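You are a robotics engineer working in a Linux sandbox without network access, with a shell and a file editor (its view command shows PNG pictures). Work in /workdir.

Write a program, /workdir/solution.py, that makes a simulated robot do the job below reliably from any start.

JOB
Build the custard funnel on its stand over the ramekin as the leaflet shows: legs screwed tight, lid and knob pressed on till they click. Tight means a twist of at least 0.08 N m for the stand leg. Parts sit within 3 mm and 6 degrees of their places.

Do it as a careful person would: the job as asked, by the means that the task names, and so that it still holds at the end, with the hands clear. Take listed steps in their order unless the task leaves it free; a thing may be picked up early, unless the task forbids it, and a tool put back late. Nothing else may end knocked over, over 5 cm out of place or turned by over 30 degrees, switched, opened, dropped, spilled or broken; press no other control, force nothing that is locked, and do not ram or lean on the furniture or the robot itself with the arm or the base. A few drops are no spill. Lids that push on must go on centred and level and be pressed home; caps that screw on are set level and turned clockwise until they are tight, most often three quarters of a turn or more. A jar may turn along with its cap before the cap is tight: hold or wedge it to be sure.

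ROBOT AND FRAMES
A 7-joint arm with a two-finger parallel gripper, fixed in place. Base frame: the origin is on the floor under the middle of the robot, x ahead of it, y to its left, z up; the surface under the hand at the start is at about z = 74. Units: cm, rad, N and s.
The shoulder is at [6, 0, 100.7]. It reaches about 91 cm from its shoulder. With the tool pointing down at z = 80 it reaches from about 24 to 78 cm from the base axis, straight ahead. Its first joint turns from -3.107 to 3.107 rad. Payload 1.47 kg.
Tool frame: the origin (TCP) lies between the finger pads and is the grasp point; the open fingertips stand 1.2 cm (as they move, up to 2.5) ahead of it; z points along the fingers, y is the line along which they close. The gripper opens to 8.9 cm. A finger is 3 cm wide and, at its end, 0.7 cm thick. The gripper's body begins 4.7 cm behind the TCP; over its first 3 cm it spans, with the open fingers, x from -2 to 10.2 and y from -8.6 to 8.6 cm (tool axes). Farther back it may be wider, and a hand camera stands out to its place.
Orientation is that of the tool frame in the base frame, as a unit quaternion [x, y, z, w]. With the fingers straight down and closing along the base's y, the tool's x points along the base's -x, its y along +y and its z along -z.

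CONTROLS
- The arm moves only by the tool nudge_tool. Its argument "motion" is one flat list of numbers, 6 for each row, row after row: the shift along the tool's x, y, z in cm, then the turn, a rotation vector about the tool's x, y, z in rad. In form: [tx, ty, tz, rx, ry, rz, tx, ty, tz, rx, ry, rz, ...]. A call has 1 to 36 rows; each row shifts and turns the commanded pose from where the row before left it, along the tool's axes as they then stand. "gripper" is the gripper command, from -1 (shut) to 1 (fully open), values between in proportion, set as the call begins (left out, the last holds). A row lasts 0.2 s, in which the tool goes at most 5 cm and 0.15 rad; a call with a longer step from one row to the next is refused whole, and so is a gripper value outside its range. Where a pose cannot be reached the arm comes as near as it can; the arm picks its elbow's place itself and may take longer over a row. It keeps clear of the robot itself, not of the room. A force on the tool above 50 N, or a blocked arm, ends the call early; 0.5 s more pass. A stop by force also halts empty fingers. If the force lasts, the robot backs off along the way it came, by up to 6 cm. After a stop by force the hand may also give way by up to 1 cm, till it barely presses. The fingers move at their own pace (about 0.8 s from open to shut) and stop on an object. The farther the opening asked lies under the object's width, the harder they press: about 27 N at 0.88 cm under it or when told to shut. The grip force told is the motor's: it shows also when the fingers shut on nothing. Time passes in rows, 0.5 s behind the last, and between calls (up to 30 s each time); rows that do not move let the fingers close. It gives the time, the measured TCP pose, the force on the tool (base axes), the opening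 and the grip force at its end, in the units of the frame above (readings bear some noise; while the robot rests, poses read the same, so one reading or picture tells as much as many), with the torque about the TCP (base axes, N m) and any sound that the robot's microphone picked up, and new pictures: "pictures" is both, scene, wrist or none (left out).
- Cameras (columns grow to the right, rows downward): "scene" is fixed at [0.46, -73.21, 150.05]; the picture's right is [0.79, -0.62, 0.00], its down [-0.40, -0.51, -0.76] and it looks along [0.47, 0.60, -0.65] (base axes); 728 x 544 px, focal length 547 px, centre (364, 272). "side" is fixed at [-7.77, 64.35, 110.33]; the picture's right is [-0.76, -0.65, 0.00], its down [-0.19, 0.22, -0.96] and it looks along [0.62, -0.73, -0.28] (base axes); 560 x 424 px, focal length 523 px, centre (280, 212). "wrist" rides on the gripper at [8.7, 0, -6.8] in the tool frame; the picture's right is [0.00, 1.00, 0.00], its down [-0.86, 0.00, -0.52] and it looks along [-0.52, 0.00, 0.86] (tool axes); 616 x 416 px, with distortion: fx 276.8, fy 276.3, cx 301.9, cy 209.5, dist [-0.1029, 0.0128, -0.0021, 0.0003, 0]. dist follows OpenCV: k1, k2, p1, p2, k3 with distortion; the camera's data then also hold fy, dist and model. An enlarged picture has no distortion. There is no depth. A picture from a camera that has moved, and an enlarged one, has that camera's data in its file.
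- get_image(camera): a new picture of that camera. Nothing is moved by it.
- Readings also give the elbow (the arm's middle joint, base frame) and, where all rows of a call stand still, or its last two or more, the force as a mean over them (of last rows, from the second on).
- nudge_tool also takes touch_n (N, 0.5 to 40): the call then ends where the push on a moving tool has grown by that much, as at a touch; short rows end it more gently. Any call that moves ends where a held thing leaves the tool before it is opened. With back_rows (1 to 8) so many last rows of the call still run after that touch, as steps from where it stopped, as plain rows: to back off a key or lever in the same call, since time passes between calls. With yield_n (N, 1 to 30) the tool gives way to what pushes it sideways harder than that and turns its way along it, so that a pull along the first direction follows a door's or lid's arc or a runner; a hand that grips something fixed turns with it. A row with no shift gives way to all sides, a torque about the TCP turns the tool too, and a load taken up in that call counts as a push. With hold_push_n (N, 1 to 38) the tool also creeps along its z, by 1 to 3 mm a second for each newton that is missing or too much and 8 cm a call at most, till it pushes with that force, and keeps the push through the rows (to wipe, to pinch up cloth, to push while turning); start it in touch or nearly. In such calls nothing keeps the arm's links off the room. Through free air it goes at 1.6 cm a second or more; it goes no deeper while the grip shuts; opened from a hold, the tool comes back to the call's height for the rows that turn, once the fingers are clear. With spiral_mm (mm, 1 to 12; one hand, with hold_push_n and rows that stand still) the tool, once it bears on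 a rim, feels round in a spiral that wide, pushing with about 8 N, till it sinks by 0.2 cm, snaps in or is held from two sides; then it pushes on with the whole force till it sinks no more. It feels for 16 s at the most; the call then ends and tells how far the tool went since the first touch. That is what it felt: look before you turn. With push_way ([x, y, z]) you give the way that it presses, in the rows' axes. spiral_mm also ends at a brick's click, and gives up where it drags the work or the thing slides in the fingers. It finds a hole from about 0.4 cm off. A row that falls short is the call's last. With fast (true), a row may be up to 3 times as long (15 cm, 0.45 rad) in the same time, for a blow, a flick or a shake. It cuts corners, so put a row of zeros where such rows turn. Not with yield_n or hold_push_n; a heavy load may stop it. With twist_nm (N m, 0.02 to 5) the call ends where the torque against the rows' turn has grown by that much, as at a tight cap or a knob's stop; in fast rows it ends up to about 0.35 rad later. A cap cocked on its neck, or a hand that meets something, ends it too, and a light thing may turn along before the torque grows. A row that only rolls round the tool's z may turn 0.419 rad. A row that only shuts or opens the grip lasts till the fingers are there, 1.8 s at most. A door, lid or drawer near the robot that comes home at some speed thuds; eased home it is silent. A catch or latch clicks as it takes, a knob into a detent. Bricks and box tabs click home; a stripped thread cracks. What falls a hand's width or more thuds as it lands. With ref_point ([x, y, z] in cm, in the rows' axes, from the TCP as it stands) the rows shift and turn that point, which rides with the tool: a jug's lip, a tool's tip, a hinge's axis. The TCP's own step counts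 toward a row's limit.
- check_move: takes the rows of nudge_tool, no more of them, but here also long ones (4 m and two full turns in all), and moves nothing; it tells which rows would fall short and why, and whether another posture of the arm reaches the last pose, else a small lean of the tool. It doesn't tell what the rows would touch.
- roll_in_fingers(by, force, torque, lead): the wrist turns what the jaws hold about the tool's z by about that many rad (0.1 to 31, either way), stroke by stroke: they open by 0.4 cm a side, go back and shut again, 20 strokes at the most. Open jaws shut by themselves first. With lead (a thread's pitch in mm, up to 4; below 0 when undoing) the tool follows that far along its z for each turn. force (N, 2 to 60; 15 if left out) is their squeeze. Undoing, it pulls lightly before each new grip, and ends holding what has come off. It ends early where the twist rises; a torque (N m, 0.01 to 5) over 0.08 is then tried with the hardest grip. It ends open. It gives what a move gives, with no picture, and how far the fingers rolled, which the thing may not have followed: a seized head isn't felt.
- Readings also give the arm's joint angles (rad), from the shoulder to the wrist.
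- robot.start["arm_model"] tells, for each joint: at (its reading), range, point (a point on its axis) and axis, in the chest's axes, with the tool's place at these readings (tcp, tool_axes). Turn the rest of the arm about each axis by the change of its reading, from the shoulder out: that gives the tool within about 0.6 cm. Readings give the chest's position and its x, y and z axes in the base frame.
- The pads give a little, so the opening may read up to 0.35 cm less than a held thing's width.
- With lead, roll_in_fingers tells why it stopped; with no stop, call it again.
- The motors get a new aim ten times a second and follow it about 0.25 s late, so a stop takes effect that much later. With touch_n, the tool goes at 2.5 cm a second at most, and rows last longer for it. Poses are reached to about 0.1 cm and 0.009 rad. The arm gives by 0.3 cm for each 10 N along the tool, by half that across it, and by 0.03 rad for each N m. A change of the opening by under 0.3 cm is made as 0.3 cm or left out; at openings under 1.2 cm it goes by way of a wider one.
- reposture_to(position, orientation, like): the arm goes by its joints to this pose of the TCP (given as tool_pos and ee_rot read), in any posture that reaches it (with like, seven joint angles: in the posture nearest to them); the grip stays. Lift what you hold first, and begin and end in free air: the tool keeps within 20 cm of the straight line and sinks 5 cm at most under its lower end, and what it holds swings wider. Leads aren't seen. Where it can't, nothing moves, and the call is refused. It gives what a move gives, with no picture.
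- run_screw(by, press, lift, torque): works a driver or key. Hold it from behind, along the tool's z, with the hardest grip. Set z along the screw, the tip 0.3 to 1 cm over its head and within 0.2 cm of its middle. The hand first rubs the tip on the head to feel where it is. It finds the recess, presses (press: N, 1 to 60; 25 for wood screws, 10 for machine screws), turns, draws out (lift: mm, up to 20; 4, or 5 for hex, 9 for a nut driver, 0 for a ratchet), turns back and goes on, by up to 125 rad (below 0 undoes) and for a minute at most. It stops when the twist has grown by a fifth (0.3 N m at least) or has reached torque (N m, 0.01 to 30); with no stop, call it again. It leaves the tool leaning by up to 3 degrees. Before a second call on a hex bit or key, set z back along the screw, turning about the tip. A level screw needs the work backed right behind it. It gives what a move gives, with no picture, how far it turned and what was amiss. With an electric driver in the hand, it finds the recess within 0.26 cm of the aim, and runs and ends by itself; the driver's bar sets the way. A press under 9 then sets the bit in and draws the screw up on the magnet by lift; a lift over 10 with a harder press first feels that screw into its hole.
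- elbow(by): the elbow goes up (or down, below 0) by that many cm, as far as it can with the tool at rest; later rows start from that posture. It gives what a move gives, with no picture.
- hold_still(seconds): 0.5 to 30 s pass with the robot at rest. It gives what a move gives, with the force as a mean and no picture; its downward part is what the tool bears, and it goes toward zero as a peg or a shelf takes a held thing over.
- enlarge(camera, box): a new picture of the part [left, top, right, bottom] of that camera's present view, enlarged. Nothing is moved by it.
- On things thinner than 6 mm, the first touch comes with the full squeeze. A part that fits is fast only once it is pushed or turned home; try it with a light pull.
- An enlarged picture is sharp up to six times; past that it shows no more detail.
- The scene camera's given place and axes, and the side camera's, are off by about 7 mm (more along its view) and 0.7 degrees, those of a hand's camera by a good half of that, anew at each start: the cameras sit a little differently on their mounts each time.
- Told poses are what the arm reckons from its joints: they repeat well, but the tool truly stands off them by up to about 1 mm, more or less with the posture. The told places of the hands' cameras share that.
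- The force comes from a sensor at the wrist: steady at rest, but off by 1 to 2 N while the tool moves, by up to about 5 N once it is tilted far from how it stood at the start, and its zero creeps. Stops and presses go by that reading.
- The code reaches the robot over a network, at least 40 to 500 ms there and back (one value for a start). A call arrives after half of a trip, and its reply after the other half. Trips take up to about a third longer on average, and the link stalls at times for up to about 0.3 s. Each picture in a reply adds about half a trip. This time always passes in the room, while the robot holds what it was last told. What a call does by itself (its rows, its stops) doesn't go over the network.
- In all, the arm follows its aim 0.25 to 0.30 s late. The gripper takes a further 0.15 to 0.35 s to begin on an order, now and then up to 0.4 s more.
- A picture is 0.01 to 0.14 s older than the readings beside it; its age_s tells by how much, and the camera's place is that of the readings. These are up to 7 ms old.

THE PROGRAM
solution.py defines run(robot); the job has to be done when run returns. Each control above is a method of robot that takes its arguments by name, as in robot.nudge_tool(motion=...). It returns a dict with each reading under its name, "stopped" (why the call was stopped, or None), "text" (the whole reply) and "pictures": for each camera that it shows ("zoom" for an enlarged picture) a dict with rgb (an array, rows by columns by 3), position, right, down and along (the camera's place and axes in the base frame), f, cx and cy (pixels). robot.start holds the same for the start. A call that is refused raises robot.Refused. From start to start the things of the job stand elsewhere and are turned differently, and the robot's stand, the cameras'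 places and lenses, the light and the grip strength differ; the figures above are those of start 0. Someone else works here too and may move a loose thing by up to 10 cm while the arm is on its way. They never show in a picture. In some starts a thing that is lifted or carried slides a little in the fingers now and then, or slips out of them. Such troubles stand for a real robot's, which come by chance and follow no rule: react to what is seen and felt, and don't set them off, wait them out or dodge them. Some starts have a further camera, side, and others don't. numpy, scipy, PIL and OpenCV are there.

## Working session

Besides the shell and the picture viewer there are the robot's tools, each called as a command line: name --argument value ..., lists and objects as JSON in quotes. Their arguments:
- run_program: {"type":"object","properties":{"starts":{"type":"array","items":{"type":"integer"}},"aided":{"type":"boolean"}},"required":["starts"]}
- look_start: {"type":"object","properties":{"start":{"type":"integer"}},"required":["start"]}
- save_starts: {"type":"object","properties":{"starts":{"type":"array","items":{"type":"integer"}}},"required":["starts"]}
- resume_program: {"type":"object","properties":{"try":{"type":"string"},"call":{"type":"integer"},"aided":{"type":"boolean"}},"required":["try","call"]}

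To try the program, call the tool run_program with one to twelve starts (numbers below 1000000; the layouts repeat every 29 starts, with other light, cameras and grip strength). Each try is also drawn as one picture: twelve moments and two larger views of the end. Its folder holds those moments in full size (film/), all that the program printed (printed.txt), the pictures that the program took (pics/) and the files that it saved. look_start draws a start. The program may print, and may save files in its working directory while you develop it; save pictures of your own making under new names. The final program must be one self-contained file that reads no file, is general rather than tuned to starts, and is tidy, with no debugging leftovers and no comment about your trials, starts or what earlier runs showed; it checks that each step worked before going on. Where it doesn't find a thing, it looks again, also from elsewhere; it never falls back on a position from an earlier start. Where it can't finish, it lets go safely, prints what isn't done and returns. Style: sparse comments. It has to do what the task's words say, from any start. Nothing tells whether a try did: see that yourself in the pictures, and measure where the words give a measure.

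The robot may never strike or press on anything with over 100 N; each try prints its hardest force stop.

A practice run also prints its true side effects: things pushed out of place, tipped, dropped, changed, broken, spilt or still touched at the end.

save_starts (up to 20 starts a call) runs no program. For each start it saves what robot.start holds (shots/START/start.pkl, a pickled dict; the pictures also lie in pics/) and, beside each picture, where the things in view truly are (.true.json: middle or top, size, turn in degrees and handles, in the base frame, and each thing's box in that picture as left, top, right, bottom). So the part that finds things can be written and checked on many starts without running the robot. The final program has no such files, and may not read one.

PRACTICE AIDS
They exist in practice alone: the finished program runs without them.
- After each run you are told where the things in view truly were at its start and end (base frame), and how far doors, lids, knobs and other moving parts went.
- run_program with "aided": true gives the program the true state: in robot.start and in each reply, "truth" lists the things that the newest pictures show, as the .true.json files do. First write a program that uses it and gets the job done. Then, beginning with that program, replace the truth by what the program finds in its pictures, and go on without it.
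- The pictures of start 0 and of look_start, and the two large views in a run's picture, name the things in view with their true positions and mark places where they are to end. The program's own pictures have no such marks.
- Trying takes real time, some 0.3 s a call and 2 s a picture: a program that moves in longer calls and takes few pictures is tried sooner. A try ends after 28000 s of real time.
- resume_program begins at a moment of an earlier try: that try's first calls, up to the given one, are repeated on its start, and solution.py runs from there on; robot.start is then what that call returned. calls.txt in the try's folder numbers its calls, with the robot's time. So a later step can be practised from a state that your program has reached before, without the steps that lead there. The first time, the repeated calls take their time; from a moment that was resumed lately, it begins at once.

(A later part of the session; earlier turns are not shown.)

```bash
cd /workdir && sed -n 1366,1724p solution.py
```

```text
PRESSED = ('lid', 'knob')
TIGHT = 0.15


class Builder(Planner):
    def __init__(self, robot):
        super().__init__(robot)
        self.grip = self.contact = self.rest = self.taken = None
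        self.fast = set()

    @property
    def left(self):
        return [name for name in STEPS if name not in self.stand]

    def holds(self):
        return 0.6 * self.grip.width < self.arm.width < self.grip.width + 0.45

    def fetch(self, name):
        arm, thing = self.arm, self.locate(name)
        hold = self.choose_hold(name, thing)
        self.grip = hold.grip
        over = thing.cloud[:, 2].max() + 1.5 - hold.tool(corners_of(hand_boxes(hold.opening)))[:, 2].min()
        mouth = thing.pose.axis if hold.grip.radius else UP
        way_in = [at_height(min(h / max(mouth[2], 0.3), 2.5) * mouth, h) for h in np.linspace(over, 0, int(over / 0.3) + 2)]
        self.travel(hold.tool.shifted(way_in[0]), hold.opening)
        rating, seen = settle(thing, [self.shoot([thing], 0.8)], [0.1, 0.1, 0.01, 0, 0, 0], 0.2, self.covers(thing))
        if rating < SURE:
            raise Trouble('it is no longer where it was')
        tool = hold.tool.shifted(seen.middle - thing.middle)
        if not arm.follow([tool.shifted(d) for d in way_in], touch_n=4):
            raise Trouble('the fingers met something')
        arm.grip(0)
        if not self.holds():
            raise Trouble('the fingers missed it')
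        slip = (arm.tool.inv @ tool)(hold.contact) - hold.contact
        self.rest, self.contact = tidy('leg', seen.pose) if kind_of(name) == 'leg' else seen.pose, hold.contact
        self.held = self.taken = Thing(seen.shape, (arm.tool.inv @ self.rest).shifted(-slip * EY))
        del self.loose[name]
        arm.rise(0.3)
        if not (arm.follow([tool.shifted(h * UP) for h in np.r_[0.5:1.5:0.15, 1.7:5.3:0.5]], touch_n=6) and self.holds()):
            self.let_go(name)
            raise Trouble('it did not come up')

    def check_grip(self):
        """Measures how the part sits in the fingers by now."""
        arm = self.arm
        if not self.holds():
            raise Trouble('it slipped out of the fingers')
        taken, last = self.taken.moved(arm.tool), self.held.moved(arm.tool)
        downs = [-UP] + ([-taken.pose.R @ self.rest.R[2]] if self.rest.tilt > 0.5 else [])
        guesses = [(0, taken), (0.04, last)] + [(0.03 + 0.01 * slide, taken.moved(Pose(slide * down)))
                                                for down in downs for slide in np.arange(0.4, 3, 0.4)]
        shots, found, play = [arm.shoot([last], 0.8)], [], max(0.04, 0.004 * last.shape.radius ** 2)
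        for doubt, guess in guesses:
            rating, guess = settle(guess, shots, [play, play, 0.15 if doubt else 0.08, 0.03, 0.03, 0.08],
                                   0.2 + play, frame=Pose(arm.tool(self.contact)))
            found.append((rating - doubt, guess))
        rating, best = best_of(found)
        if rating < SURE - 0.04:
            raise Trouble('it is not to be made out in the fingers')
        self.held = best.moved(arm.tool.inv)

    def tool_at(self, name, spin, height):
        """The tool's pose with the held part that far over its seat, and in line with the rod where there is one."""
        spec, seat = KINDS[kind_of(name)], self.seat(name, spin)
        if 'plunger' in self.stand:
            aside = at_height(self.stand['plunger'].pose(14.9 * UP) - seat.p, 0)
            seat = seat.shifted(aside * np.clip(height / (spec.entry - spec.seat - 1), 0, 1))
        return seat.shifted(height * UP) @ self.held.pose.inv

    def line_up(self, name, attempt):
        """Brings the held part over its place, with the stand in sight."""
        spec = KINDS[kind_of(name)]
        low = spec.entry - spec.seat + 1
        high = max(t.cloud[:, 2].max() for t in self.stand.values()) + 3.5 - TABLE - spec.seat
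        for height in (max(high, low + 2), low):
            options = self.placings(name, self.grip, self.held.pose)
            if not options:
                self.set_down(name, self.parking(name, self.rest))
                raise Trouble('it needs another grip')
            if height > low:
                placing = options[min(attempt, len(options) - 1)]
                self.travel(self.tool_at(name, placing.spin, height))
            else:
                placing = min(options, key=lambda p: abs(wrap(p.spin - placing.spin)))
                if not self.arm.line(self.tool_at(name, placing.spin, height), 0.5, touch_n=5):
                    raise Trouble('it met something')
            if not self.track_stand([self.shoot([self.stand[self.anchor]], 1)]):
                here, was = self.arm.tool, self.foot.middle
                self.search_stand()
                if height == low or norm(self.foot.middle - was) > 0.5:
                    raise Trouble('the stand has been moved')
                self.travel(here)
            self.check_grip()
        return placing

    def lower(self, name, placing):
        """Feels the part down to its seat, or as far as the fingers can go; where it sticks, tries round about."""
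        arm, spec = self.arm, KINDS[kind_of(name)]
        height, end = spec.entry - spec.seat, placing.lift or -0.5
        arm.line(self.tool_at(name, placing.spin, height))
        for k in range(30):
            aside = 0.065 * np.sqrt(k) * radial(2.4 * k)
            arm.follow([self.tool_at(name, placing.spin, h).shifted(aside)
                        for h in np.linspace(height, end, int((height - end) / 0.13) + 2)], touch_n=3)
            height = self.held.moved(arm.tool).pose.p[2] - TABLE - spec.seat
            if not self.holds():
                raise Trouble('it slipped out of the fingers')
            if kind_of(name) == 'leg' and height < 0.15:
                raise Trouble('it missed its socket')
            if height < placing.lift + spec.slack:
                return
            height += 0.45
            arm.rise(0.45)
        raise Trouble('it does not go down')

    def let_go(self, name):
        self.loose[name], self.held = self.held.moved(self.arm.tool), None
        self.arm.grip(self.grip.opening)

    def set_down(self, name, pose):
        tool = pose @ self.held.pose.inv
        self.travel(tool.shifted(7 * UP))
        self.arm.line(tool.shifted(-0.3 * UP), 0.2, touch_n=3)
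        self.let_go(name)

    def deliver(self, name, attempt):
        arm, kind = self.arm, kind_of(name)
        placing = self.line_up(name, attempt)
        clicks = arm.clicks
        self.lower(name, placing)
        if kind == 'leg':
            self.start_thread(placing.stroke)
        if kind in PRESSED and not placing.lift:
            arm.line(arm.tool.shifted(-3.2 * UP), 0.08, touch_n=24)
        if kind in PRESSED and arm.clicks > clicks:
            self.fast.add(name)
        self.let_go(name)

    # ---- fastening

    def turn(self, about, by, step, twist):
        """Turns clockwise about an upright axis, pushing down; True if that much more twist ended it."""
        arm = self.arm
        arm.follow([arm.tool.turned(rz(-a), about) for a in np.linspace(0, by, int(by / step) + 2)[1:]],
                   push_way=(-arm.tool.R[2]).tolist(), hold_push_n=4, twist_nm=twist)
        return 'torque' in (arm.stopped or '')

    def start_thread(self, stroke):
        arm = self.arm
        self.turn(self.held.moved(arm.tool).pose(12 * UP), stroke, 0.14, 0.08 + 0.12 * lean_of(arm.tool))
        arm.rise(0.25)
        if arm.rise(0.9, stride=0.06, touch_n=4):
            raise Trouble('the thread did not take')

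    def tighten(self, slack):
        arm = self.arm
        for _ in range(4):
            if not self.turn(arm.tool.p, 0.25, 0.015, max(0.04, TIGHT - (slack - arm.torque[2]))):
                return False
            if arm.torque[2] < slack + 0.015:
                return True

    def screw(self, name):
        """Turns a leg whose thread has taken, stroke by stroke, till it is tight."""
        arm = self.arm
        top = at_height(self.loose[name].pose(12 * UP), TABLE + 15.2)
        for _ in range(9):
            flat = self.loose[name].pose.yaw + PI / 2 - azimuth(top)
            heading = 2.65 - (2.65 - flat) % (PI / 3)
            tool = Pose(top, attitude(azimuth(top) + heading))
            if norm(arm.tool.p - top) > 2.5:
                self.travel(tool.shifted(6 * UP), self.grip.opening)
            else:
                if lean_of(arm.tool) > 0.04:
                    arm.line(Pose(top, attitude(azimuth(top) + polar(arm.tool)[3])))
                arm.spin(polar(arm.tool)[3] - heading)
            if not arm.line(tool, 0.4, touch_n=5):
                raise Trouble('the fingers met something')
            slack = arm.torque[2]
            arm.grip(0)
            if not self.holds():
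                raise Trouble('it is not between the fingers')
            self.held = self.loose[name].moved(arm.tool.inv)
            if self.turn(arm.tool.p, min(4.85, heading + 2.4), 0.14, 0.05) and self.tighten(slack):
                self.fast.add(name)
            self.let_go(name)
            if name in self.fast:
                return
        raise Trouble('it does not get tight')

    def press(self, name):
        """Presses a part that sits on the rod home with the fingertips."""
        arm, thing, clicks = self.arm, self.loose[name], self.arm.clicks
        width, top = (4.4, 0.95) if name == 'lid' else (0, 3.0)
        tool = Pose(thing.pose(top * UP) + fingertip(width) * UP, attitude(azimuth(thing.middle)))
        self.travel(tool.shifted(6 * UP), width)
        arm.line(tool.shifted(0.5 * UP), 0.4, touch_n=4)
        arm.line(tool.shifted(-3.2 * UP), 0.08, touch_n=32)
        if arm.clicks > clicks:
            self.fast.add(name)

    # ---- checking

    def inspect(self, name):
        """Looks at the part on the stand; how far over its seat it sits, or None if it is not on there."""
        kind, let_go = kind_of(name), self.loose[name]
        seated = Thing(let_go.shape, self.seat(name, let_go.pose.yaw - self.foot.pose.yaw))
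        self.loose[name] = seated
        self.arm.rise(4)
        if kind == 'spring':
            shots = self.look_at([seated], attitude(azimuth(seated.middle), 0.29), 1, 0.17)
        else:
            shots = self.look_at([seated, self.stand[self.anchor]], self.facing(seated), 1)
        if kind != 'spring' and not self.track_stand(shots, 0.5):
            del self.loose[name]
            self.search_stand()
            self.loose[name] = Thing(seated.shape, self.seat(name, let_go.pose.yaw - self.foot.pose.yaw))
            raise Trouble('the stand has been moved')
        for other, spread in (('funnel', [0.1, 0.1, 0, 0, 0, 0]), ('plunger', [0.05, 0.05, 0, 0.02, 0.02, 0])):
            if other in self.stand:
                thing = self.stand[other]
                rating, thing = settle(thing, shots, spread, 0.25, self.covers(thing), Pose(thing.pose.p))
                if rating > SURE:
                    self.stand[other] = thing
        covers, seat = self.covers(seated), self.seat(name, let_go.pose.yaw - self.foot.pose.yaw)
        home, high = (best_of(settle(Thing(seated.shape, pose), shots, [0.2, 0.2, 0.2, 0.04, 0.04, 0.05], reach, covers)
                              for reach in (0.3, 0.1)) for pose in (seat, let_go.pose))
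        rating, thing = high if high[0] > home[0] + 0.1 else home
        if rating < SURE:
            return None
        self.loose[name] = thing
        aside = norm((thing.middle - seat.p)[:2]) > (0.6 if 'plunger' in self.stand or kind == 'plunger' else 0.28)
        askew = thing.shape.size > 8 and thing.pose.tilt > 0.09
        return None if aside or askew else thing.pose.p[2] - seat.p[2]

    def back_off(self, name):
        """After a trouble: notes a lost part, and gets the hand into free air."""
        arm = self.arm
        if not self.held and arm.width < self.grip.opening - 0.3:
            arm.grip(self.grip.opening)
        arm.rise(np.clip(108 - arm.tool.p[2], 0, 9), stride=1.5)
        if self.held and not self.holds():
            self.let_go(name)
            last = self.loose[name]
            self.loose[name] = Thing(last.shape, stance(last.shape, BOARD).shifted(at_height(last.middle, 0)))
        arm.unwind(109 + self.hang(arm.tool))

    def mount(self, name):
        kind, placed, tries = kind_of(name), False, 0
        self.grip = GRIPS[kind]
        for _ in range(10):
            try:
                if not placed:
                    if self.held and tries == 3:
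                        self.set_down(name, self.rest)
                        self.arm.rise(5)
                        self.search_stand()
                    if not self.held:
                        tries = 0
                        self.fetch(name)
                    tries += 1
                    self.deliver(name, tries - 1)
                    placed = True
                    if kind == 'leg':
                        self.screw(name)
                height = self.inspect(name)
                if height is None or height > KINDS[kind].slack:
                    placed = name in self.fast
                    raise Trouble('it is not in its place')
                if name in self.fast or kind not in (*PRESSED, 'leg'):
                    self.stand[name] = self.loose.pop(name)
                    return
                (self.screw if kind == 'leg' else self.press)(name)
            except Trouble as trouble:
                print(f'{name}: {trouble}')
                self.back_off(name)
        raise Trouble(f'the {name} could not be fitted')

    # ---- the last touches

    def lid_offset(self, shots):
        for name in ('lid', 'knob'):
            thing = self.stand[name]
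            self.stand[name] = settle(thing, shots, [0.2, 0.2, 0, 0, 0, 0], 0.3, self.covers(thing))[1]
        return at_height(self.stand['lid'].middle - self.foot.middle, 0)

    def bar_turn(self, shots):
        bar = self.stand['bar']
        turned = (Thing(bar.shape, bar.pose @ Pose(R=rz(a))) for a in np.arange(-0.6, 0.61, 0.15))
        self.stand['bar'] = best_of(settle(t, shots, [0.1, 0.1, 0.05, 0, 0, 0.1], 0.3, self.covers(bar)) for t in turned)[1]
        return wrap(self.stand['bar'].pose.yaw - self.foot.pose.yaw, PI / 3)

    def take_hold(self, name, tool):
        """Shuts the fingers on a part of the stand; False if they met something on the way."""
        self.grip = GRIPS[name]
        self.travel(tool.shifted(6 * UP), self.grip.opening)
        if self.arm.line(tool, 0.4, touch_n=4):
            self.arm.grip(0)
        return self.holds()

    def square_bar(self, turn):
        bar = self.stand['bar'].pose
        ends = [bar @ Pose((0, y, fingertip(GRIPS['bar'].width) - 0.2), attitude(a))
                for y in (-3.3, 3.3) for a in (-PI / 2, PI / 2)]
        tool = min(ends, key=lambda end: (not reachable(end), abs(polar(end)[3])))
        if self.take_hold('bar', tool):
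            self.arm.line(tool.turned(rz(-turn), bar.p), 0.1, touch_n=6)

    def centre_funnel(self):
        arm, knob = self.arm, self.stand['knob']
        if self.take_hold('knob', Pose(knob.pose((1.1 + fingertip(GRIPS['knob'].width)) * UP), attitude(azimuth(knob.middle)))):
            for _ in range(5):
                shots = [self.shoot([self.stand['ring']], 1)]
                off = self.lid_offset(shots) if self.track_stand(shots) else 0 * UP
                if norm(off) < 0.06:
                    return
                arm.line(arm.tool.shifted(-off), 0.1, touch_n=5)

    def trim(self):
        """Sets the bar across the way to a leg, and the funnel over the middle of the foot."""
        for attempt in range(8):
            shots = self.look_at([self.stand['lid'], self.stand['ring']], self.facing(self.stand['lid']), 1)
            if not self.track_stand(shots):
                self.search_stand()
                continue
            rating, foot = settle(self.foot, shots, [0.1, 0.1, 0, 0, 0, 0], 0.2, self.covers(self.foot))
            if rating > SURE:
                self.stand['foot'] = foot
            off, turn = self.lid_offset(shots), self.bar_turn(shots)
            if abs(turn) > 0.045:
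                self.square_bar(turn)
            elif norm(off) > 0.1 + 0.03 * attempt:
                self.centre_funnel()
            else:
                return
            self.arm.grip(self.grip.opening)
            self.arm.rise(6)
        raise Trouble('the bar and the funnel could not be set straight')

    def withdraw(self):
        """Puts back what the hand still holds, and lifts the hand clear."""
        if self.held:
            with suppress(Trouble):
                self.set_down(self.left[0], self.rest)
        self.arm.rise(max(0, 110 - self.arm.tool.p[2]))


def run(robot):
    builder = Builder(robot)
    try:
        builder.survey()
        for name in STEPS:
            builder.mount(name)
        builder.trim()
        print('The funnel is built.')
    except (Trouble, robot.Refused) as trouble:
        print(f'Stopped: {trouble}. Not fitted:', ', '.join(builder.left) or 'nothing')
    builder.withdraw()
```

```bash
cd /workdir && sed -n 1,18p solution.py; sed -n 310,452p solution.py; sed -n 575,660p solution.py; sed -n 1165,1212p solution.py; sed -n 1248,1294p solution.py
```

```text
"""Builds the custard funnel on its stand, guided by the hand camera and the wrist force."""
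from collections import namedtuple
from contextlib import suppress
from functools import cached_property
from itertools import product

import cv2
import numpy as np
from scipy.spatial.transform import Rotation

PI = np.pi
EX, EY, UP = np.eye(3)
FLIP = np.diag([1., -1., -1.])
SHOULDER = np.array([6., 0., 100.7])
TABLE, BOARD = 74.0, 74.9


# ---------------------------------------------------------------- geometry
        P, colour = self.pose(P[front]), colour[front]
        seen = ~self.hides(P, eye)
        return P[seen], colour[seen]


# ---------------------------------------------------------------- the parts

COLOURS = ['steel', 'speck', 'blue', 'orange', 'red', 'brass', 'white', 'black']
THIRDS = 2 * PI / 3 * np.arange(3)
ROUND = PI / 8 * np.arange(16)
LEG_SPOTS = 6.62 * radial(THIRDS)
HEXAGON = (0.808 * radial(PI / 6 + PI / 3 * np.arange(6)))[:, :2]

SHAPES = {
    'foot': Shape(
        Lathe([(0, 0), (8, 0), (8, 1.1), (7.9, 1.2, 0), (4.68, 1.2), (4.68, 1.7), (4.37, 1.7), (4.25, 1.6), (4.25, 1.2),
               (0, 1.2)], 'blue'),
        *[Lathe([(0.42, 1.2), (0.95, 1.2), (0.95, 2.2), (0.57, 2.2), (0.42, 2.08)], 'brass', at) for at in LEG_SPOTS]),
    'ramekin': Shape(
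        Lathe([(0, 0), (4.07, 0), (4.3, 4.2, 0), (4.4, 4.4, 0), (4.4, 4.68, 0), (4.28, 4.8), (4.13, 4.8, 0), (4.03, 4.7),
               (3.78, 0.5), (0, 0.5)], 'orange')),
    'leg': Shape(
        Lathe([(0, 0), (0.3, 0), (0.4, 0.1, 0), (0.4, 0.8, 0), (0, 0.8)]),
        Prism(HEXAGON, 0.8, 14, 'speck'),
        Lathe([(0, 14), (0.3, 14), (0.3, 15.15, 0), (0.16, 15.4), (0, 15.4)])),
    'ring': Shape(
        Lathe([(4.6, 0), (5.85, 0), (5.85, 0.8), (4.72, 0.8), (4.6, 0.68)], 'blue'),
        *[Lathe([(0.36, 0.1), (0.5, 0), (1.15, 0), (1.15, 0.8), (0.52, 0.8), (0.36, 0.64)], 'blue', at)
          for at in LEG_SPOTS]),
    'funnel': Shape(
        Lathe([(0.3, 0, 0), (0.6, 0), (0.6, 0.8, 0), (4.48, 7.45, 0), (4.48, 9.2), (5.2, 9.2), (5.2, 9.5), (4.48, 9.5),
               (4.48, 11.2), (4.3, 11.2), (4.3, 7.45), (0.3, 1, 0)])),
    'plunger': Shape(
        Lathe([(0, 2.4), (0.86, 2.4), (0.92, 2.85, 0), (0.36, 3.55), (0, 3.55)], 'red'),
        Lathe([(0, 0), (0.18, 0), (0.3, 0.2, 0), (0.3, 6.55), (0.7, 6.55), (0.7, 6.9), (0.3, 6.9), (0.3, 14.7, 0),
               (0.18, 14.9), (0, 14.9)], 'speck')),
    'strainer': Shape(
        Lathe([(1.2, 0), (4.12, 0), (4.12, 0.98), (3.82, 0.98), (3.82, 0.28), (1.5, 0.28), (1.5, 3.52), (1.2, 3.52)],
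              'white')),
    'spring': Shape(Coil(0.54, 0.06, 3.2, 8)),
    'collar': Shape(
        Lathe([(0.36, 0), (0.9, 0), (0.9, 0.75, 0), (0.85, 0.8), (0.49, 0.8), (0.36, 0.68)], 'brass')),
    'lid': Shape(
        Lathe([(0.35, 0.7), (4.55, 0.7), (4.55, 0), (4.87, 0), (4.87, 0.95), (1.31, 0.95), (1.31, 2.4), (0.35, 2.4)], 'blue')),
    'bar': Shape(box(-0.88, 0.88, -3.8, 3.8, 0, 1, 'black'), cylinder(0.48, 0.8, 1, 'black')),
    'knob': Shape(
        Lathe([(0, 0), (0.88, 0), (0.88, 1.1), (1.33, 1.8, 0), (1.2, 2.62, 0), (0.75, 2.98, 0), (0, 3)], 'red')),
}
SPECK = Shape(cylinder(0.6, 0, 3.2, 'speck'))
LEAFLET = Shape(box(-0.05, 0.05, -21, 21, 0.6, 30.8, 'white'), gap=0.8)
TRAY = Shape(box(-16, 16, -15, 15, 0, BOARD - TABLE))
HOLDERS = {'leg': Shape(cylinder(1.25, 0, 2.9)), 'plunger': Shape(cylinder(1.4, 0, 2.2)),
           'funnel': Shape(cylinder(3.9, -0.3, 4.4)), 'ring': Shape(cylinder(5.5, -1, -0.2))}
STAND_TRAY = {'leg 1': (11.5, -0.5, 1), 'leg 2': (11.5, 5.5, 1), 'leg 3': (11.5, 11.5, 1), 'ring': (-3.5, 6.5, 1.9),
              'funnel': (4, -8.8, 1.2)}
VALVE_TRAY = {'plunger': (11.5, 11, 1), 'collar': (11.5, -2, 1.7), 'bar': (3, 0, 1.7)}
RODS = ('leg', 'plunger')
STEPS = ['ramekin', 'leg 1', 'leg 2', 'leg 3', 'ring', 'funnel', 'plunger', 'strainer', 'spring', 'collar', 'lid', 'bar',
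         'knob']

# seat, entry: heights over the foot's underside, when home and when just clear of what it goes onto.
# slack: how far over its seat a light push may end. drop: how far over it the part may be let go.
# period: the turn after which it looks the same (0 if round). lying: its tilts when it has fallen over.
Kind = namedtuple('Kind', 'seat entry slack drop period lying')
KINDS = {'foot': Kind(0, 0, 0, 0, 2 * PI / 3, ()),
         'ramekin': Kind(1.2, 2.7, 0.3, 0, 0, ()),
         'leg': Kind(1.4, 3.0, 0.76, 0, PI / 3, (PI / 2, 1.35, 1.8)),
         'ring': Kind(15.4, 17.6, 0.4, 0, 2 * PI / 3, ()),
         'funnel': Kind(7.0, 10.6, 0.35, 0, 0, (1.15,)),
         'plunger': Kind(7.2, 10.5, 0.4, 0, 0, (1.62, 1.4, 1.8)),
         'strainer': Kind(14.2, 22.9, 0.5, 1.0, 0, ()),
         'spring': Kind(14.1, 22.9, 1.0, 6.0, 0, (PI / 2,)),
         'collar': Kind(17.3, 22.9, 0.7, 3.6, 0, ()),
         'lid': Kind(17.5, 22.4, 0.55, 0.4, 0, ()),
         'bar': Kind(19.9, 22.9, 0.35, 1.0, PI, (PI / 2,)),
         'knob': Kind(20.9, 22.9, 0.5, 0.6, 0, (1.35,))}

# The pads meet the part at (radius, height) and reach up to depth past there, but not below floor.
Grip = namedtuple('Grip', 'radius height depth floor width opening')
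GRIPS = {'ramekin': Grip(3.98, 4.3, 2.9, 1.0, 0.55, 3.0),
         'leg': Grip(0, 12.5, 1.5, 0, 1.4, 3.2),
         'ring': Grip(6.06, 0.4, 0.8, -1, 3.2, 5.2),
         'funnel': Grip(4.26, 10.7, 1.05, 9.63, 0.5, 2.6),
         'plunger': Grip(0, 13.6, 1.5, 0, 0.6, 3.0),
         'strainer': Grip(0, 2.7, 1.1, 1.1, 3.0, 4.8),
         'spring': Grip(0, 2.2, 0.7, -2, 1.2, 3.0),
         'collar': Grip(0, 0.4, 0.95, -2, 1.75, 3.4),
         'lid': Grip(0, 1.8, 0.7, 1.1, 2.6, 4.4),
         'bar': Grip(0, 0.5, 1.0, -2, 1.8, 3.6),
         'knob': Grip(0, 1.9, 0.9, -2, 2.6, 4.4)}
END_GRIPS = {'spring': Grip(0, 1.6, 0.7, -9, 3.2, 4.8),
             'bar': Grip(0, 0.5, 1.0, -9, 7.6, 8.8),
             'knob': Grip(0, 1.5, 0.9, -9, 3.0, 4.6)}


def kind_of(name):
    return name.split()[0]


def is_fallen_rod(kind, pose):
    return kind in RODS and pose.tilt > 0.5


def stance(shape, level, tilt=0., yaw=0.):
    """The pose of a shape that rests on this level with its middle over the origin."""
    R = rz(yaw) @ rot([0, tilt, 0])
    return Pose(at_height(-R @ shape.middle, level - (shape.cloud @ R[2]).min()), R)


def stances(kind, levels, step, fallen=False):
    shape, period, lying = SHAPES[kind], KINDS[kind].period, KINDS[kind].lying

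    def turns(span, lever):
        return np.linspace(0, span, int(span * lever / (1.6 * step)) + 1, endpoint=False)

    found = [stance(shape, level, 0, a) for level in levels for a in turns(period, shape.radius)]
    for tilt in lying if fallen else ():
        span = PI if kind == 'spring' else 2 * PI
        found += [stance(shape, level, tilt, a) for level in (TABLE, BOARD) for a in turns(span, shape.size / 2)]
    return found


def fingertip(width):
    """How far the fingertips stand ahead of the TCP."""
    return np.sqrt(5.5 ** 2 - (width / 2 - 0.85) ** 2) - 2.96


def hand_boxes(width):
    """The hand as rows of (x0, x1, y0, y1, z0, z1) in the tool frame; fingers first."""
    y, z = width / 2, fingertip(width)
    finger = [(-1.5, 1.5, y, y + 0.7, z - 5.5, z), (-1.5, 1.5, y, y + 1.25, z - 5.5, z - 1.7),
              (-1.5, 1.5, y + 0.4, y + 2.6, -6, z - 4), (-1.5, 1.5, y + 0.4, y / 2 + 5.5, -9, z - 6)]
    mirrored = [(x0, x1, -y1, -y0, z0, z1) for x0, x1, y0, y1, z0, z1 in finger]
    body = [(-2, 2, -4, 4, -9, -4.7), (-4.5, 4.5, -5.5, 5.5, -26, -8), (-8, 0, -3, 3, -14, -7.5),
            (5.5, 10.8, -3, 3, -14, -4.9)]
    return np.array(finger + mirrored + body)


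# ---------------------------------------------------------------- pictures

PLANAR = np.array([1, 1, 0, 0, 0, 0.15])
LOOSELY = np.array([0.6, 0.6, 0.2, 0.1, 0.1, 0.2])
SURE = 0.24
        return np.moveaxis(np.clip(self.project(P) + 0.5, 0, self.size - 1).astype(int), -1, 0)[::-1]


def rate(things, shots, covers=()):
    """Which share of the visible outline lies on edges, in the worst of the shots."""
    shares = []
    for shot in shots:
        P, T, _ = shot.outline(things, covers)
        if len(P) >= 15:
            width = max(1.5, 0.05 * shot.scale(P.mean(0)))
            found = shot.edge_along(shot.project(P), shot.across(P, T), np.linspace(-width, width, 9)).max(1)
            shares.append(found.sum() / (len(P) + 10))
    return min(shares, default=0)


def fit(things, shots, spread, reach, frame=None, covers=(), mount=None):
    """The motion that draws the things' outline onto the edges of the shots.

    spread: how far they may be off, as shifts and turns in `frame` (else about the first one's middle).
    reach: how far off the edges may lie at first. mount: the like of spread for the camera's own place."""
    frame = frame or Pose(things[0].middle)
    spread = np.r_[spread, mount or []]
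    x, free = np.zeros(len(spread)), np.flatnonzero(spread)

    def state(x):
        return frame @ Pose(x[:3], rot(x[3:6])) @ frame.inv, Pose(x[6:9], rot(x[9:])) if mount else Pose()

    for k, sigma in enumerate(np.geomspace(reach, min(reach, 0.03), 12)):
        motion, fix = state(x)
        if k % 4 == 0:
            outlines = [shot.outline([t.moved(motion) for t in things], covers) for shot in shots]
            outlines = [(motion.inv(P), T @ motion.R, share) for P, T, share in outlines]
        nudged = [state(x + 1e-4 * np.eye(len(x))[i]) for i in free]
        H, g = np.diag(spread[free] ** -2.), -x[free] / spread[free] ** 2
        for shot, (P, T, share) in zip(shots, outlines):
            if len(P) < 8:
                continue
            scale = shot.scale(P.mean(0))
            width = max(1.0, sigma * scale)
            uv, n = shot.project(motion(P), shot.camera @ fix), shot.across(motion(P), T @ motion.R.T)
            offsets = 0.7 * np.arange(-int(4 * width), int(4 * width) + 1)
            w = shot.edge_along(uv, n, offsets) * np.exp(-0.5 * (offsets / width) ** 2)
            miss = w @ offsets / (w.sum(1) + 1e-6)
            trust = w.sum(1) / (w.sum(1) + 0.5) * 30 * share ** 0.5 / len(P) / ((0.02 * scale) ** 2 + (0.4 * width) ** 2)
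            J = np.array([((shot.project(m(P), shot.camera @ f) - uv) * n).sum(1) / 1e-4 for m, f in nudged])
            H, g = H + J * trust @ J.T, g + J * trust @ miss
        x[free] += np.linalg.solve(H, g)
    return state(x) if mount else state(x)[0]


def settle(thing, shots, spread, reach, covers=(), frame=None):
    """The thing fitted to the shots, as (rating, thing)."""
    thing = thing.moved(fit([thing], shots, spread, reach, frame, covers))
    return rate([thing], shots, covers), thing


def best_of(found):
    return max(found, key=lambda f: f[0], default=(0, None))


def best_slide(thing, shots, covers):
    """A lying rod where its ends agree best with the shots, either way round."""
    slid = [Thing(thing.shape, thing.pose @ Pose(d * UP, R)) for R, start in ((np.eye(3), 0), (FLIP, thing.shape.size))
            for d in start + np.arange(-8, 8, 0.15)]
    in_view = [np.mean([shot.shows(shot.project(t.cloud)) for shot in shots]) for t in slid]
    return best_of((rate([t], shots, covers) * share ** 0.5, t) for t, share in zip(slid, in_view))[1]


def tint(thing, shots, covers):
    """Which share of the thing's faces shows their colour, in the best of the shots."""
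    shares = []
    for shot in shots:
        P, colour = thing.skin(shot.camera.p, 0.3)
        seen = shot.clear(P, covers)
        shares.append(shot.colours[(colour[seen], *shot.pixels(P[seen]))].sum() / (seen.sum() + 1))
    return max(shares)


def best_turn(thing, shots):
    """The foot or the ring fitted to the shots, whichever way its sockets point."""
    thing = settle(thing, shots, PLANAR, 0.7)[1]
    sockets = Shape(*thing.shape.solids[1:])
    turned = (Thing(sockets, thing.pose @ Pose(R=rz(a))) for a in np.arange(-PI / 3, PI / 3, 0.11))
    pose = best_of(settle(t, shots, [0.03, 0.03, 0, 0, 0, 0.1], 0.4) for t in turned)[1].pose
    return settle(Thing(thing.shape, pose), shots, PLANAR, 0.2)[1]


    # ---- the stand

    @property
    def anchor(self):
        """The part of the stand that is best seen from above."""
        return 'ring' if 'ring' in self.stand else 'foot'

    def shift_stand(self, motion):
        self.stand = {name: thing.moved(motion) for name, thing in self.stand.items()}

    def track_stand(self, shots, reach=0.3):
        """Follows a small shift of the stand; False if it is not there."""
        anchor = self.stand[self.anchor]
        covers = self.covers(anchor)
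        motion = fit([anchor], shots, reach * PLANAR, reach, covers=covers)
        covers = [t.moved(motion) if t in self.stand.values() else t for t in covers]
        if rate([anchor.moved(motion)], shots, covers) < SURE:
            return False
        self.shift_stand(motion)
        return True

    def find_stand(self, shots):
        """Finds the stand anew in wide pictures."""
        anchor, before = self.stand[self.anchor], self.stand
        poses = stances(self.anchor, [anchor.pose.p[2]], 1.0)
        for _, thing in scan(anchor.shape, poses, shots, anchor.middle, 16, 0.7)[:2] + [(0, anchor)]:
            thing = best_turn(thing, shots)
            motions = [thing.pose @ Pose(R=rz(a)) @ anchor.pose.inv for a in THIRDS]
            self.shift_stand(max(motions, key=lambda m: rate([t.moved(m) for t in before.values()], shots)
                                 - 0.01 * abs(m.yaw)))
            if self.track_stand(shots):
                return True
            self.stand = before
        return False

    def search_stand(self):
        anchor = self.stand[self.anchor]
        if not (self.find_stand(self.look_around(anchor.middle)) or self.find_stand(self.sweep(azimuth(anchor.middle)))):
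            raise Trouble('the stand is not to be seen')


# ---------------------------------------------------------------- choosing grips

Hold = namedtuple('Hold', 'cost grip tool opening contact')
Placing = namedtuple('Placing', 'cost spin lift stroke')
REGRIP = 7.0

    def stand_cloud(self):
        return np.concatenate([t.cloud for t in self.stand.values()])

    def seat(self, name, spin=0.):
        """Where the part belongs."""
        kind, foot = kind_of(name), self.foot.pose
        if kind == 'leg':
            p = foot(LEG_SPOTS[int(name[-1]) - 1])
        else:
            p = self.stand.get('funnel', self.stand[self.anchor]).middle
        return Pose(at_height(p, TABLE + KINDS[kind].seat), rz(foot.yaw + spin))

    def spins(self, kind):
        if kind == 'bar':
            ahead = (self.leaflet.pose.yaw if self.leaflet else azimuth(self.foot.middle)) - self.foot.pose.yaw
            return min(THIRDS, key=lambda a: abs(wrap(a - ahead, PI))) + np.array([0, PI])
        return THIRDS if kind == 'ring' else ROUND

    def placings(self, name, grip, held):
        """The ways to bring a part that is held so to its seat, the best first."""
        kind = kind_of(name)
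        if grip is not GRIPS[kind] and kind != 'bar':
            return []
        spec, found = KINDS[kind], []
        stand = self.stand_cloud()
        others = np.concatenate([t.cloud for t in self.obstacles(name) if t not in self.stand.values()] or [stand[:0]])
        boxes = np.r_[hand_boxes(grip.width)[:8], hand_boxes(grip.opening)]
        for spin in self.spins(kind):
            tool = self.seat(name, spin) @ held.inv
            if lean_of(tool) < 1.3 and reachable(tool) and reachable(tool.shifted((spec.entry - spec.seat + 2) * UP)):
                for lift in np.arange(0, spec.drop + 0.01, 0.2):
                    gap = gap_to(boxes, tool.shifted(lift * UP), stand)
                    if gap > 0.04:
                        room = gap_to(boxes, tool.shifted(lift * UP), others)
                        cost = 0.1 * abs(polar(tool)[3]) + 0.3 * lift + max(0, 1 - gap) + max(0, 2.5 - room)
                        if room > 0.6:
                            found.append((Placing(cost, spin, lift, 0), polar(tool)[3]))
                        break
        if kind == 'leg':
            headings = np.array([h for _, h in found])
            for i, (placing, heading) in enumerate(found):
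                stroke = 0
                while (abs(headings - (heading - stroke - PI / 8)) < 0.15).any():
                    stroke += PI / 8
                found[i] = placing._replace(cost=1.5 - 0.3 * stroke, stroke=stroke), heading
        return sorted(placing for placing, _ in found if kind != 'leg' or placing.stroke > 0.7)
```

View /workdir/runs/040_start408/film.png

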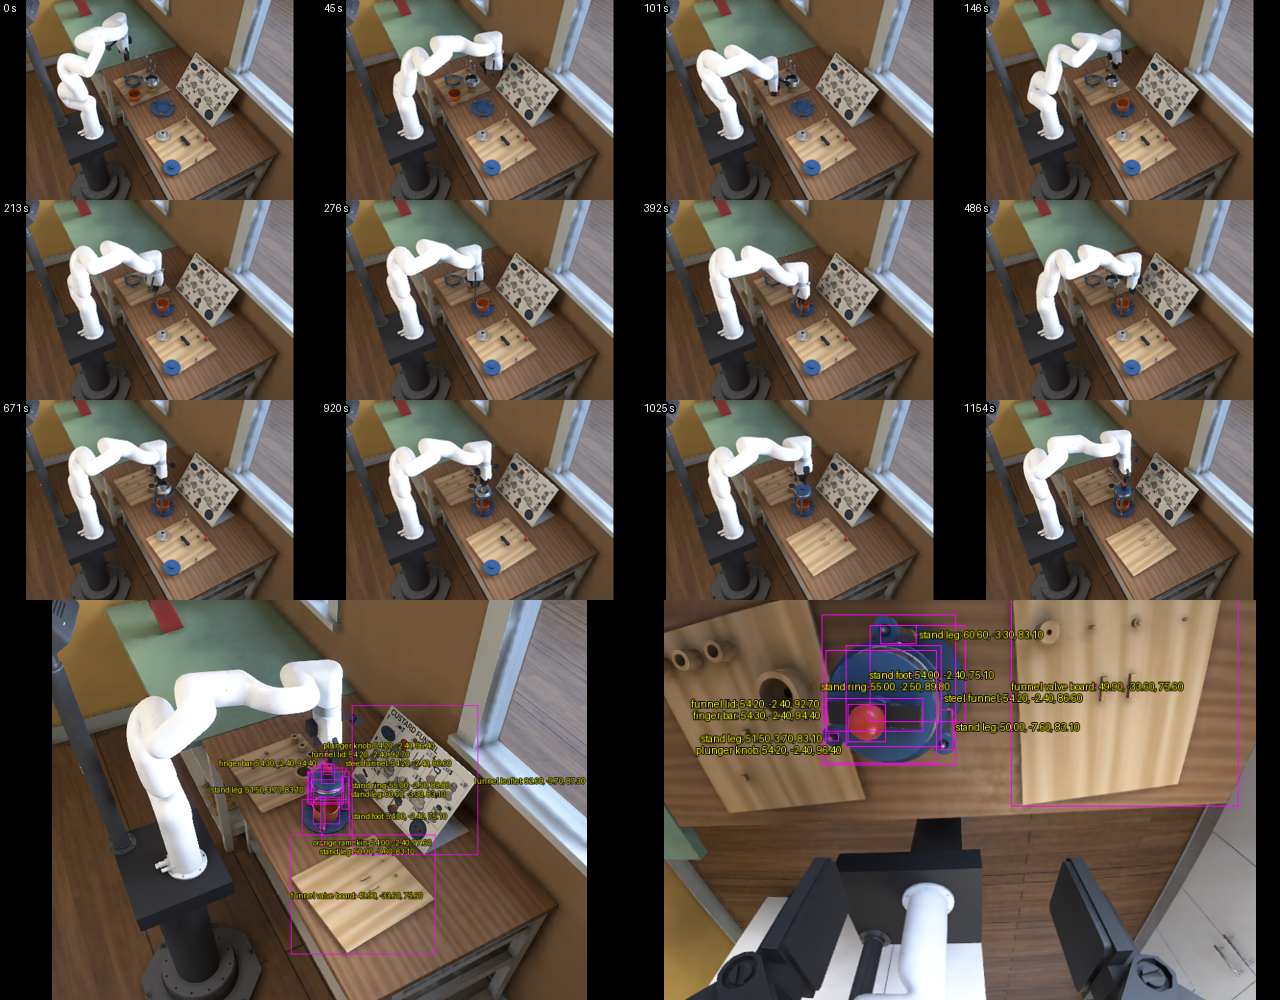

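```bash
cd /workdir && tail -25 runs/040_start408/calls.txt | cut -c1-220; ls runs/040_start408/pics | tail -12; ls dev; sed -n 455,503p solution.py; sed -n 868,970p solution.py; sed -n 1013,1033p solution.py; sed -n 1085,1102p solution.py
```

```text
434 1114.7 s nudge_tool
435 1115.1 s enlarge
436 1116.8 s nudge_tool
437 1117.2 s enlarge
438 1118.7 s nudge_tool
439 1119.1 s enlarge
440 1120.5 s nudge_tool
441 1121.0 s enlarge
442 1122.8 s nudge_tool
443 1124.1 s nudge_tool
444 1126.0 s nudge_tool
445 1126.5 s enlarge
446 1128.9 s nudge_tool
447 1129.3 s enlarge
448 1134.0 s nudge_tool
449 1138.4 s nudge_tool
450 1140.2 s nudge_tool
451 1141.5 s nudge_tool
452 1143.0 s nudge_tool
453 1144.4 s nudge_tool
454 1148.5 s nudge_tool
455 1149.0 s enlarge
456 1151.4 s nudge_tool
457 1151.8 s enlarge
458 1154.0 s nudge_tool
489_zoom.json
489_zoom.png
491_zoom.json
491_zoom.png
495_zoom.json
495_zoom.png
497_zoom.json
497_zoom.png
506_zoom.json
506_zoom.png
508_zoom.json
508_zoom.png
aid1.py
base0.py
base1.py
cal0.py
fix0.pkl
fix1.pkl
fix5.pkl
fixA.pkl
hook.py
inject.py
load.py
mont.py
o.sh
p.sh
prof.py
prof2.py
r_full.py
r_survey.py
resume.py
show.py
sub.py
t_bar.py
t_cal.py
t_col.py
t_far.py
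t_foot.py
t_grip.py
t_lie.py
t_off.py
t_plan.py
t_rod.py
t_s25.py
t_scan.py
t_spr.py
t_state.py
track.py
vis0.py
x1.py
x2.py
x3.py
def sample(image, uv, how=cv2.INTER_LINEAR):
    uv = uv.astype(np.float32)
    return cv2.remap(image, uv[..., 0], uv[..., 1], how)


class Shot:
    """One picture with its camera; `fix` corrects the told place of the camera."""

    def __init__(self, picture, fix=Pose(), covers=()):
        self.rgb = picture['rgb']
        u, _, vt = np.linalg.svd(np.column_stack([picture[k] for k in ('right', 'down', 'along')]))
        self.told = Pose(picture['position'], u @ vt)
        self.camera = self.told @ fix
        self.f = np.array([picture['f'], picture.get('fy', picture['f'])])
        self.centre = np.array([picture['cx'], picture['cy']]) - 0.5
        self.dist = picture.get('dist')
        self.size = np.array(self.rgb.shape[1::-1])
        self.covers, self.widened = list(covers), {}

    def project(self, P, camera=None):
        q = (camera or self.camera).inv(P)
        x = q[..., :2] / np.maximum(q[..., 2:], 0.5)
        if self.dist is not None:
            k1, k2, p1, p2 = self.dist[:4]
            a, b = np.moveaxis(np.clip(x, -2, 2), -1, 0)
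            r = a * a + b * b
            x = x * (1 + k1 * r + k2 * r * r)[..., None] + np.stack(
                [2 * p1 * a * b + p2 * (r + 2 * a * a), p1 * (r + 2 * b * b) + 2 * p2 * a * b], -1)
        return x * self.f + self.centre

    def shows(self, uv, margin=3):
        return ((uv > margin) & (uv < self.size - 1 - margin)).all(-1)

    def scale(self, p):
        """Pixels per cm at that point."""
        return self.f[0] / norm(p - self.camera.p)

    def across(self, P, T):
        t = unit(self.project(P + 0.02 * T) - self.project(P - 0.02 * T))
        return t[..., ::-1] * [1, -1]

    def clear(self, P, covers=()):
        """Which points are in the picture and behind nothing."""
        seen = self.shows(self.project(P))
        for thing in (*self.covers, *covers):
            if seen.any():
                seen[seen] = ~thing.hides(P[seen], self.camera.p)
        return seen

                self.lift_elbow()

    def fingers(self):
        boxes = hand_boxes(self.width)[:9] + 0.05 * np.array([-1, 1] * 3)
        return Thing(Shape(*[box(*b) for b in boxes], gap=0.8), self.tool)

    def shoot(self, things=(), margin=0.5):
        """A picture of the hand camera, enlarged on these things if there are any."""
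        size, frame = self.lens.size, None
        if things:
            P = np.concatenate([t.cloud + d for t in things for d in margin * np.r_[np.eye(3), -np.eye(3)]])
            uv = np.clip(self.lens.project(P, self.tool @ self.mount @ self.fix), 0, size)
            half = size * np.clip((np.ptp(uv, axis=0) / size).max() / 2, 1 / 12, 0.5)
            centre = np.clip((uv.min(0) + uv.max(0)) / 2, half, size - half)
            frame = np.r_[centre - half, centre + half].round().astype(int).tolist()
        if frame and frame[2] - frame[0] < 0.85 * size[0]:
            picture = self.robot.enlarge(camera='wrist', box=frame)['pictures']['zoom']
        else:
            picture = self.robot.get_image(camera='wrist')['pictures']['wrist']
        return Shot(picture, self.fix, [self.fingers()])


# ---------------------------------------------------------------- what is where, and the ways between

class Bench:
    def __init__(self, robot):
        self.robot, self.arm = robot, Arm(robot)
        self.leaflet, self.trays, self.holders = None, [], {}
        self.loose, self.stand, self.vain = {}, {}, []
        self.held = None

    @property
    def foot(self):
        return self.stand['foot']

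    def parts(self, but=None):
        return [t for name, t in {**self.loose, **self.stand}.items() if name != but]

    def obstacles(self, but=None):
        return [t for t in (*self.parts(but), *self.holders.values(), *self.trays, self.leaflet) if t]

    def covers(self, thing):
        """What may hide this thing."""
        return [t for t in (*self.parts(), *self.holders.values())
                if t is not thing and norm((t.middle - thing.middle)[:2]) < 14]

    def shoot(self, things=(), margin=0.5):
        shot = self.arm.shoot(things, margin)
        if self.held:
            shot.covers.append(self.held.moved(self.arm.tool))
        return shot

    def boxes(self, width=None):
        boxes = hand_boxes(self.arm.width if width is None else width)
        if self.held:
            boxes = np.r_[boxes, [np.c_[self.held.cloud.min(0), self.held.cloud.max(0)].ravel()]]
        return boxes

    def hang(self, tool):
        """How far the hand and what it holds reach below the TCP."""
        boxes = self.boxes()
        corners = np.minimum(boxes[:, 0::2] * tool.R[2], boxes[:, 1::2] * tool.R[2])
        return -corners.sum(1).min()

    def is_clear(self, poses, margin, things=None):
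        cloud = np.concatenate([np.zeros((0, 3))] + [t.cloud for t in (self.obstacles() if things is None else things)])
        boxes = self.boxes()
        return all(gap_to(boxes, pose, cloud) > margin for pose in poses)

    def travel(self, goal, width=None):
        """Goes to a pose: straight if that is near and free, else over everything."""
        arm, here = self.arm, self.arm.tool
        path = straight(here, goal)
        near = norm((goal.p - here.p)[:2]) < 20 and abs(polar(goal)[3] - polar(here)[3]) < 1.2
        if not (near and self.is_clear(path[:-1], 1.2)):
            top = max([t.cloud[:, 2].max() for t in self.parts()] + [90.5 if len(self.stand) < 7 else 0])
            for extra in np.arange(4 if self.held else 2, 17, 4):
                a, b = (Pose(at_height(q.p, max(q.p[2], top + extra + self.hang(q))), q.R) for q in (here, goal))
                over = [within_reach(q) for q in arm.swing_between(a, b)]
                if self.is_clear(over, 1.8):
                    break
            path = (straight(here, a) if a.p[2] > here.p[2] else []) + over + (straight(b, goal) if b.p[2] > goal.p[2] else [])
        if not arm.follow([within_reach(q) for q in path], width):
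            raise Trouble(f'the way was cut short: {arm.stopped}')
        arm.lift_elbow()

    def viewpoints(self, thing, R, margin=2., slant=0.38):
        """Poses with these tool axes that show a thing from the left and from the right."""
        for side in sorted((-slant, slant), key=lambda s: s * R[:, 1] @ (self.arm.tool.p - thing.middle)):
            for distance in np.arange(max(15, 1.1 * thing.shape.size + 2.5 * margin + 5), 60, 1.5):
                pose = within_reach(Pose(thing.middle - R @ (self.arm.mount.p + distance * unit(
                    np.array([-0.3, side, 1]))), R))
                if pose.p[2] - self.hang(pose) > 80.5 and self.is_clear([pose], 2.5):
                    break
            yield pose

    def look_at(self, things, R, margin=2., slant=0.38):
        shots = []
        for pose in self.viewpoints(things[0], R, margin, slant):
            self.travel(pose, 8.9)
            shots.append(self.shoot(things, margin))
        return shots

    def calibrate(self):
        """Finds how the hand camera truly sits, from views all round the foot."""
        arm, shots = self.arm, []
        for heading, z, x, y in ((0, 102, -4, 9), (0, 94, 0, -8), (2.1, 94, -5, 0), (2.1, 102, 3, -9),
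                                 (-2.1, 102, -5, -6), (-2.1, 94, 2, 7)):
            R = attitude(azimuth(self.foot.middle) + heading)
            pose = within_reach(Pose(at_height(self.foot.middle, z) + R @ [x, y, 0], R))
            while not self.is_clear([pose], 2.5):
                pose = within_reach(pose.shifted(2 * UP))
            self.travel(pose)
            shots.append(arm.shoot([self.foot], 1.2))
        for reach in (0.9, 0.3, 0.15):
            motion, fix = fit([self.foot], shots, 2 * PLANAR, reach, mount=[0.5] * 3 + [0.01] * 3)
            self.stand['foot'], arm.fix = self.foot.moved(motion), arm.fix @ fix
            for shot in shots:
                shot.camera = shot.told @ arm.fix
            if reach > 0.5:
                self.stand['foot'] = best_turn(self.foot, shots[::2])
        if rate([self.foot], shots) < 0.35:
            raise Trouble('the hand camera could not be set by the foot')

class Finder(Bench):
    def facing(self, thing, turn=0.):
        a = azimuth(thing.middle)
        for lean in (0, -0.15, -0.3, *np.arange(0.15, 0.95, 0.15)):
            R = rz(a) @ rot([0, -lean, 0]) @ attitude(turn)
            if reachable(Pose(thing.middle + R @ [-4, 0, -8 - 0.7 * thing.shape.size], R)):
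                break
        return R

    def look_around(self, p):
        """Two wide pictures of the place."""
        region = Thing(Shape(box(-9, 9, -9, 9, 0, 4)), Pose(p))
        shots = []
        for pose in self.viewpoints(region, self.facing(region)):
            self.travel(pose)
            shots.append(self.shoot())
        return shots
```

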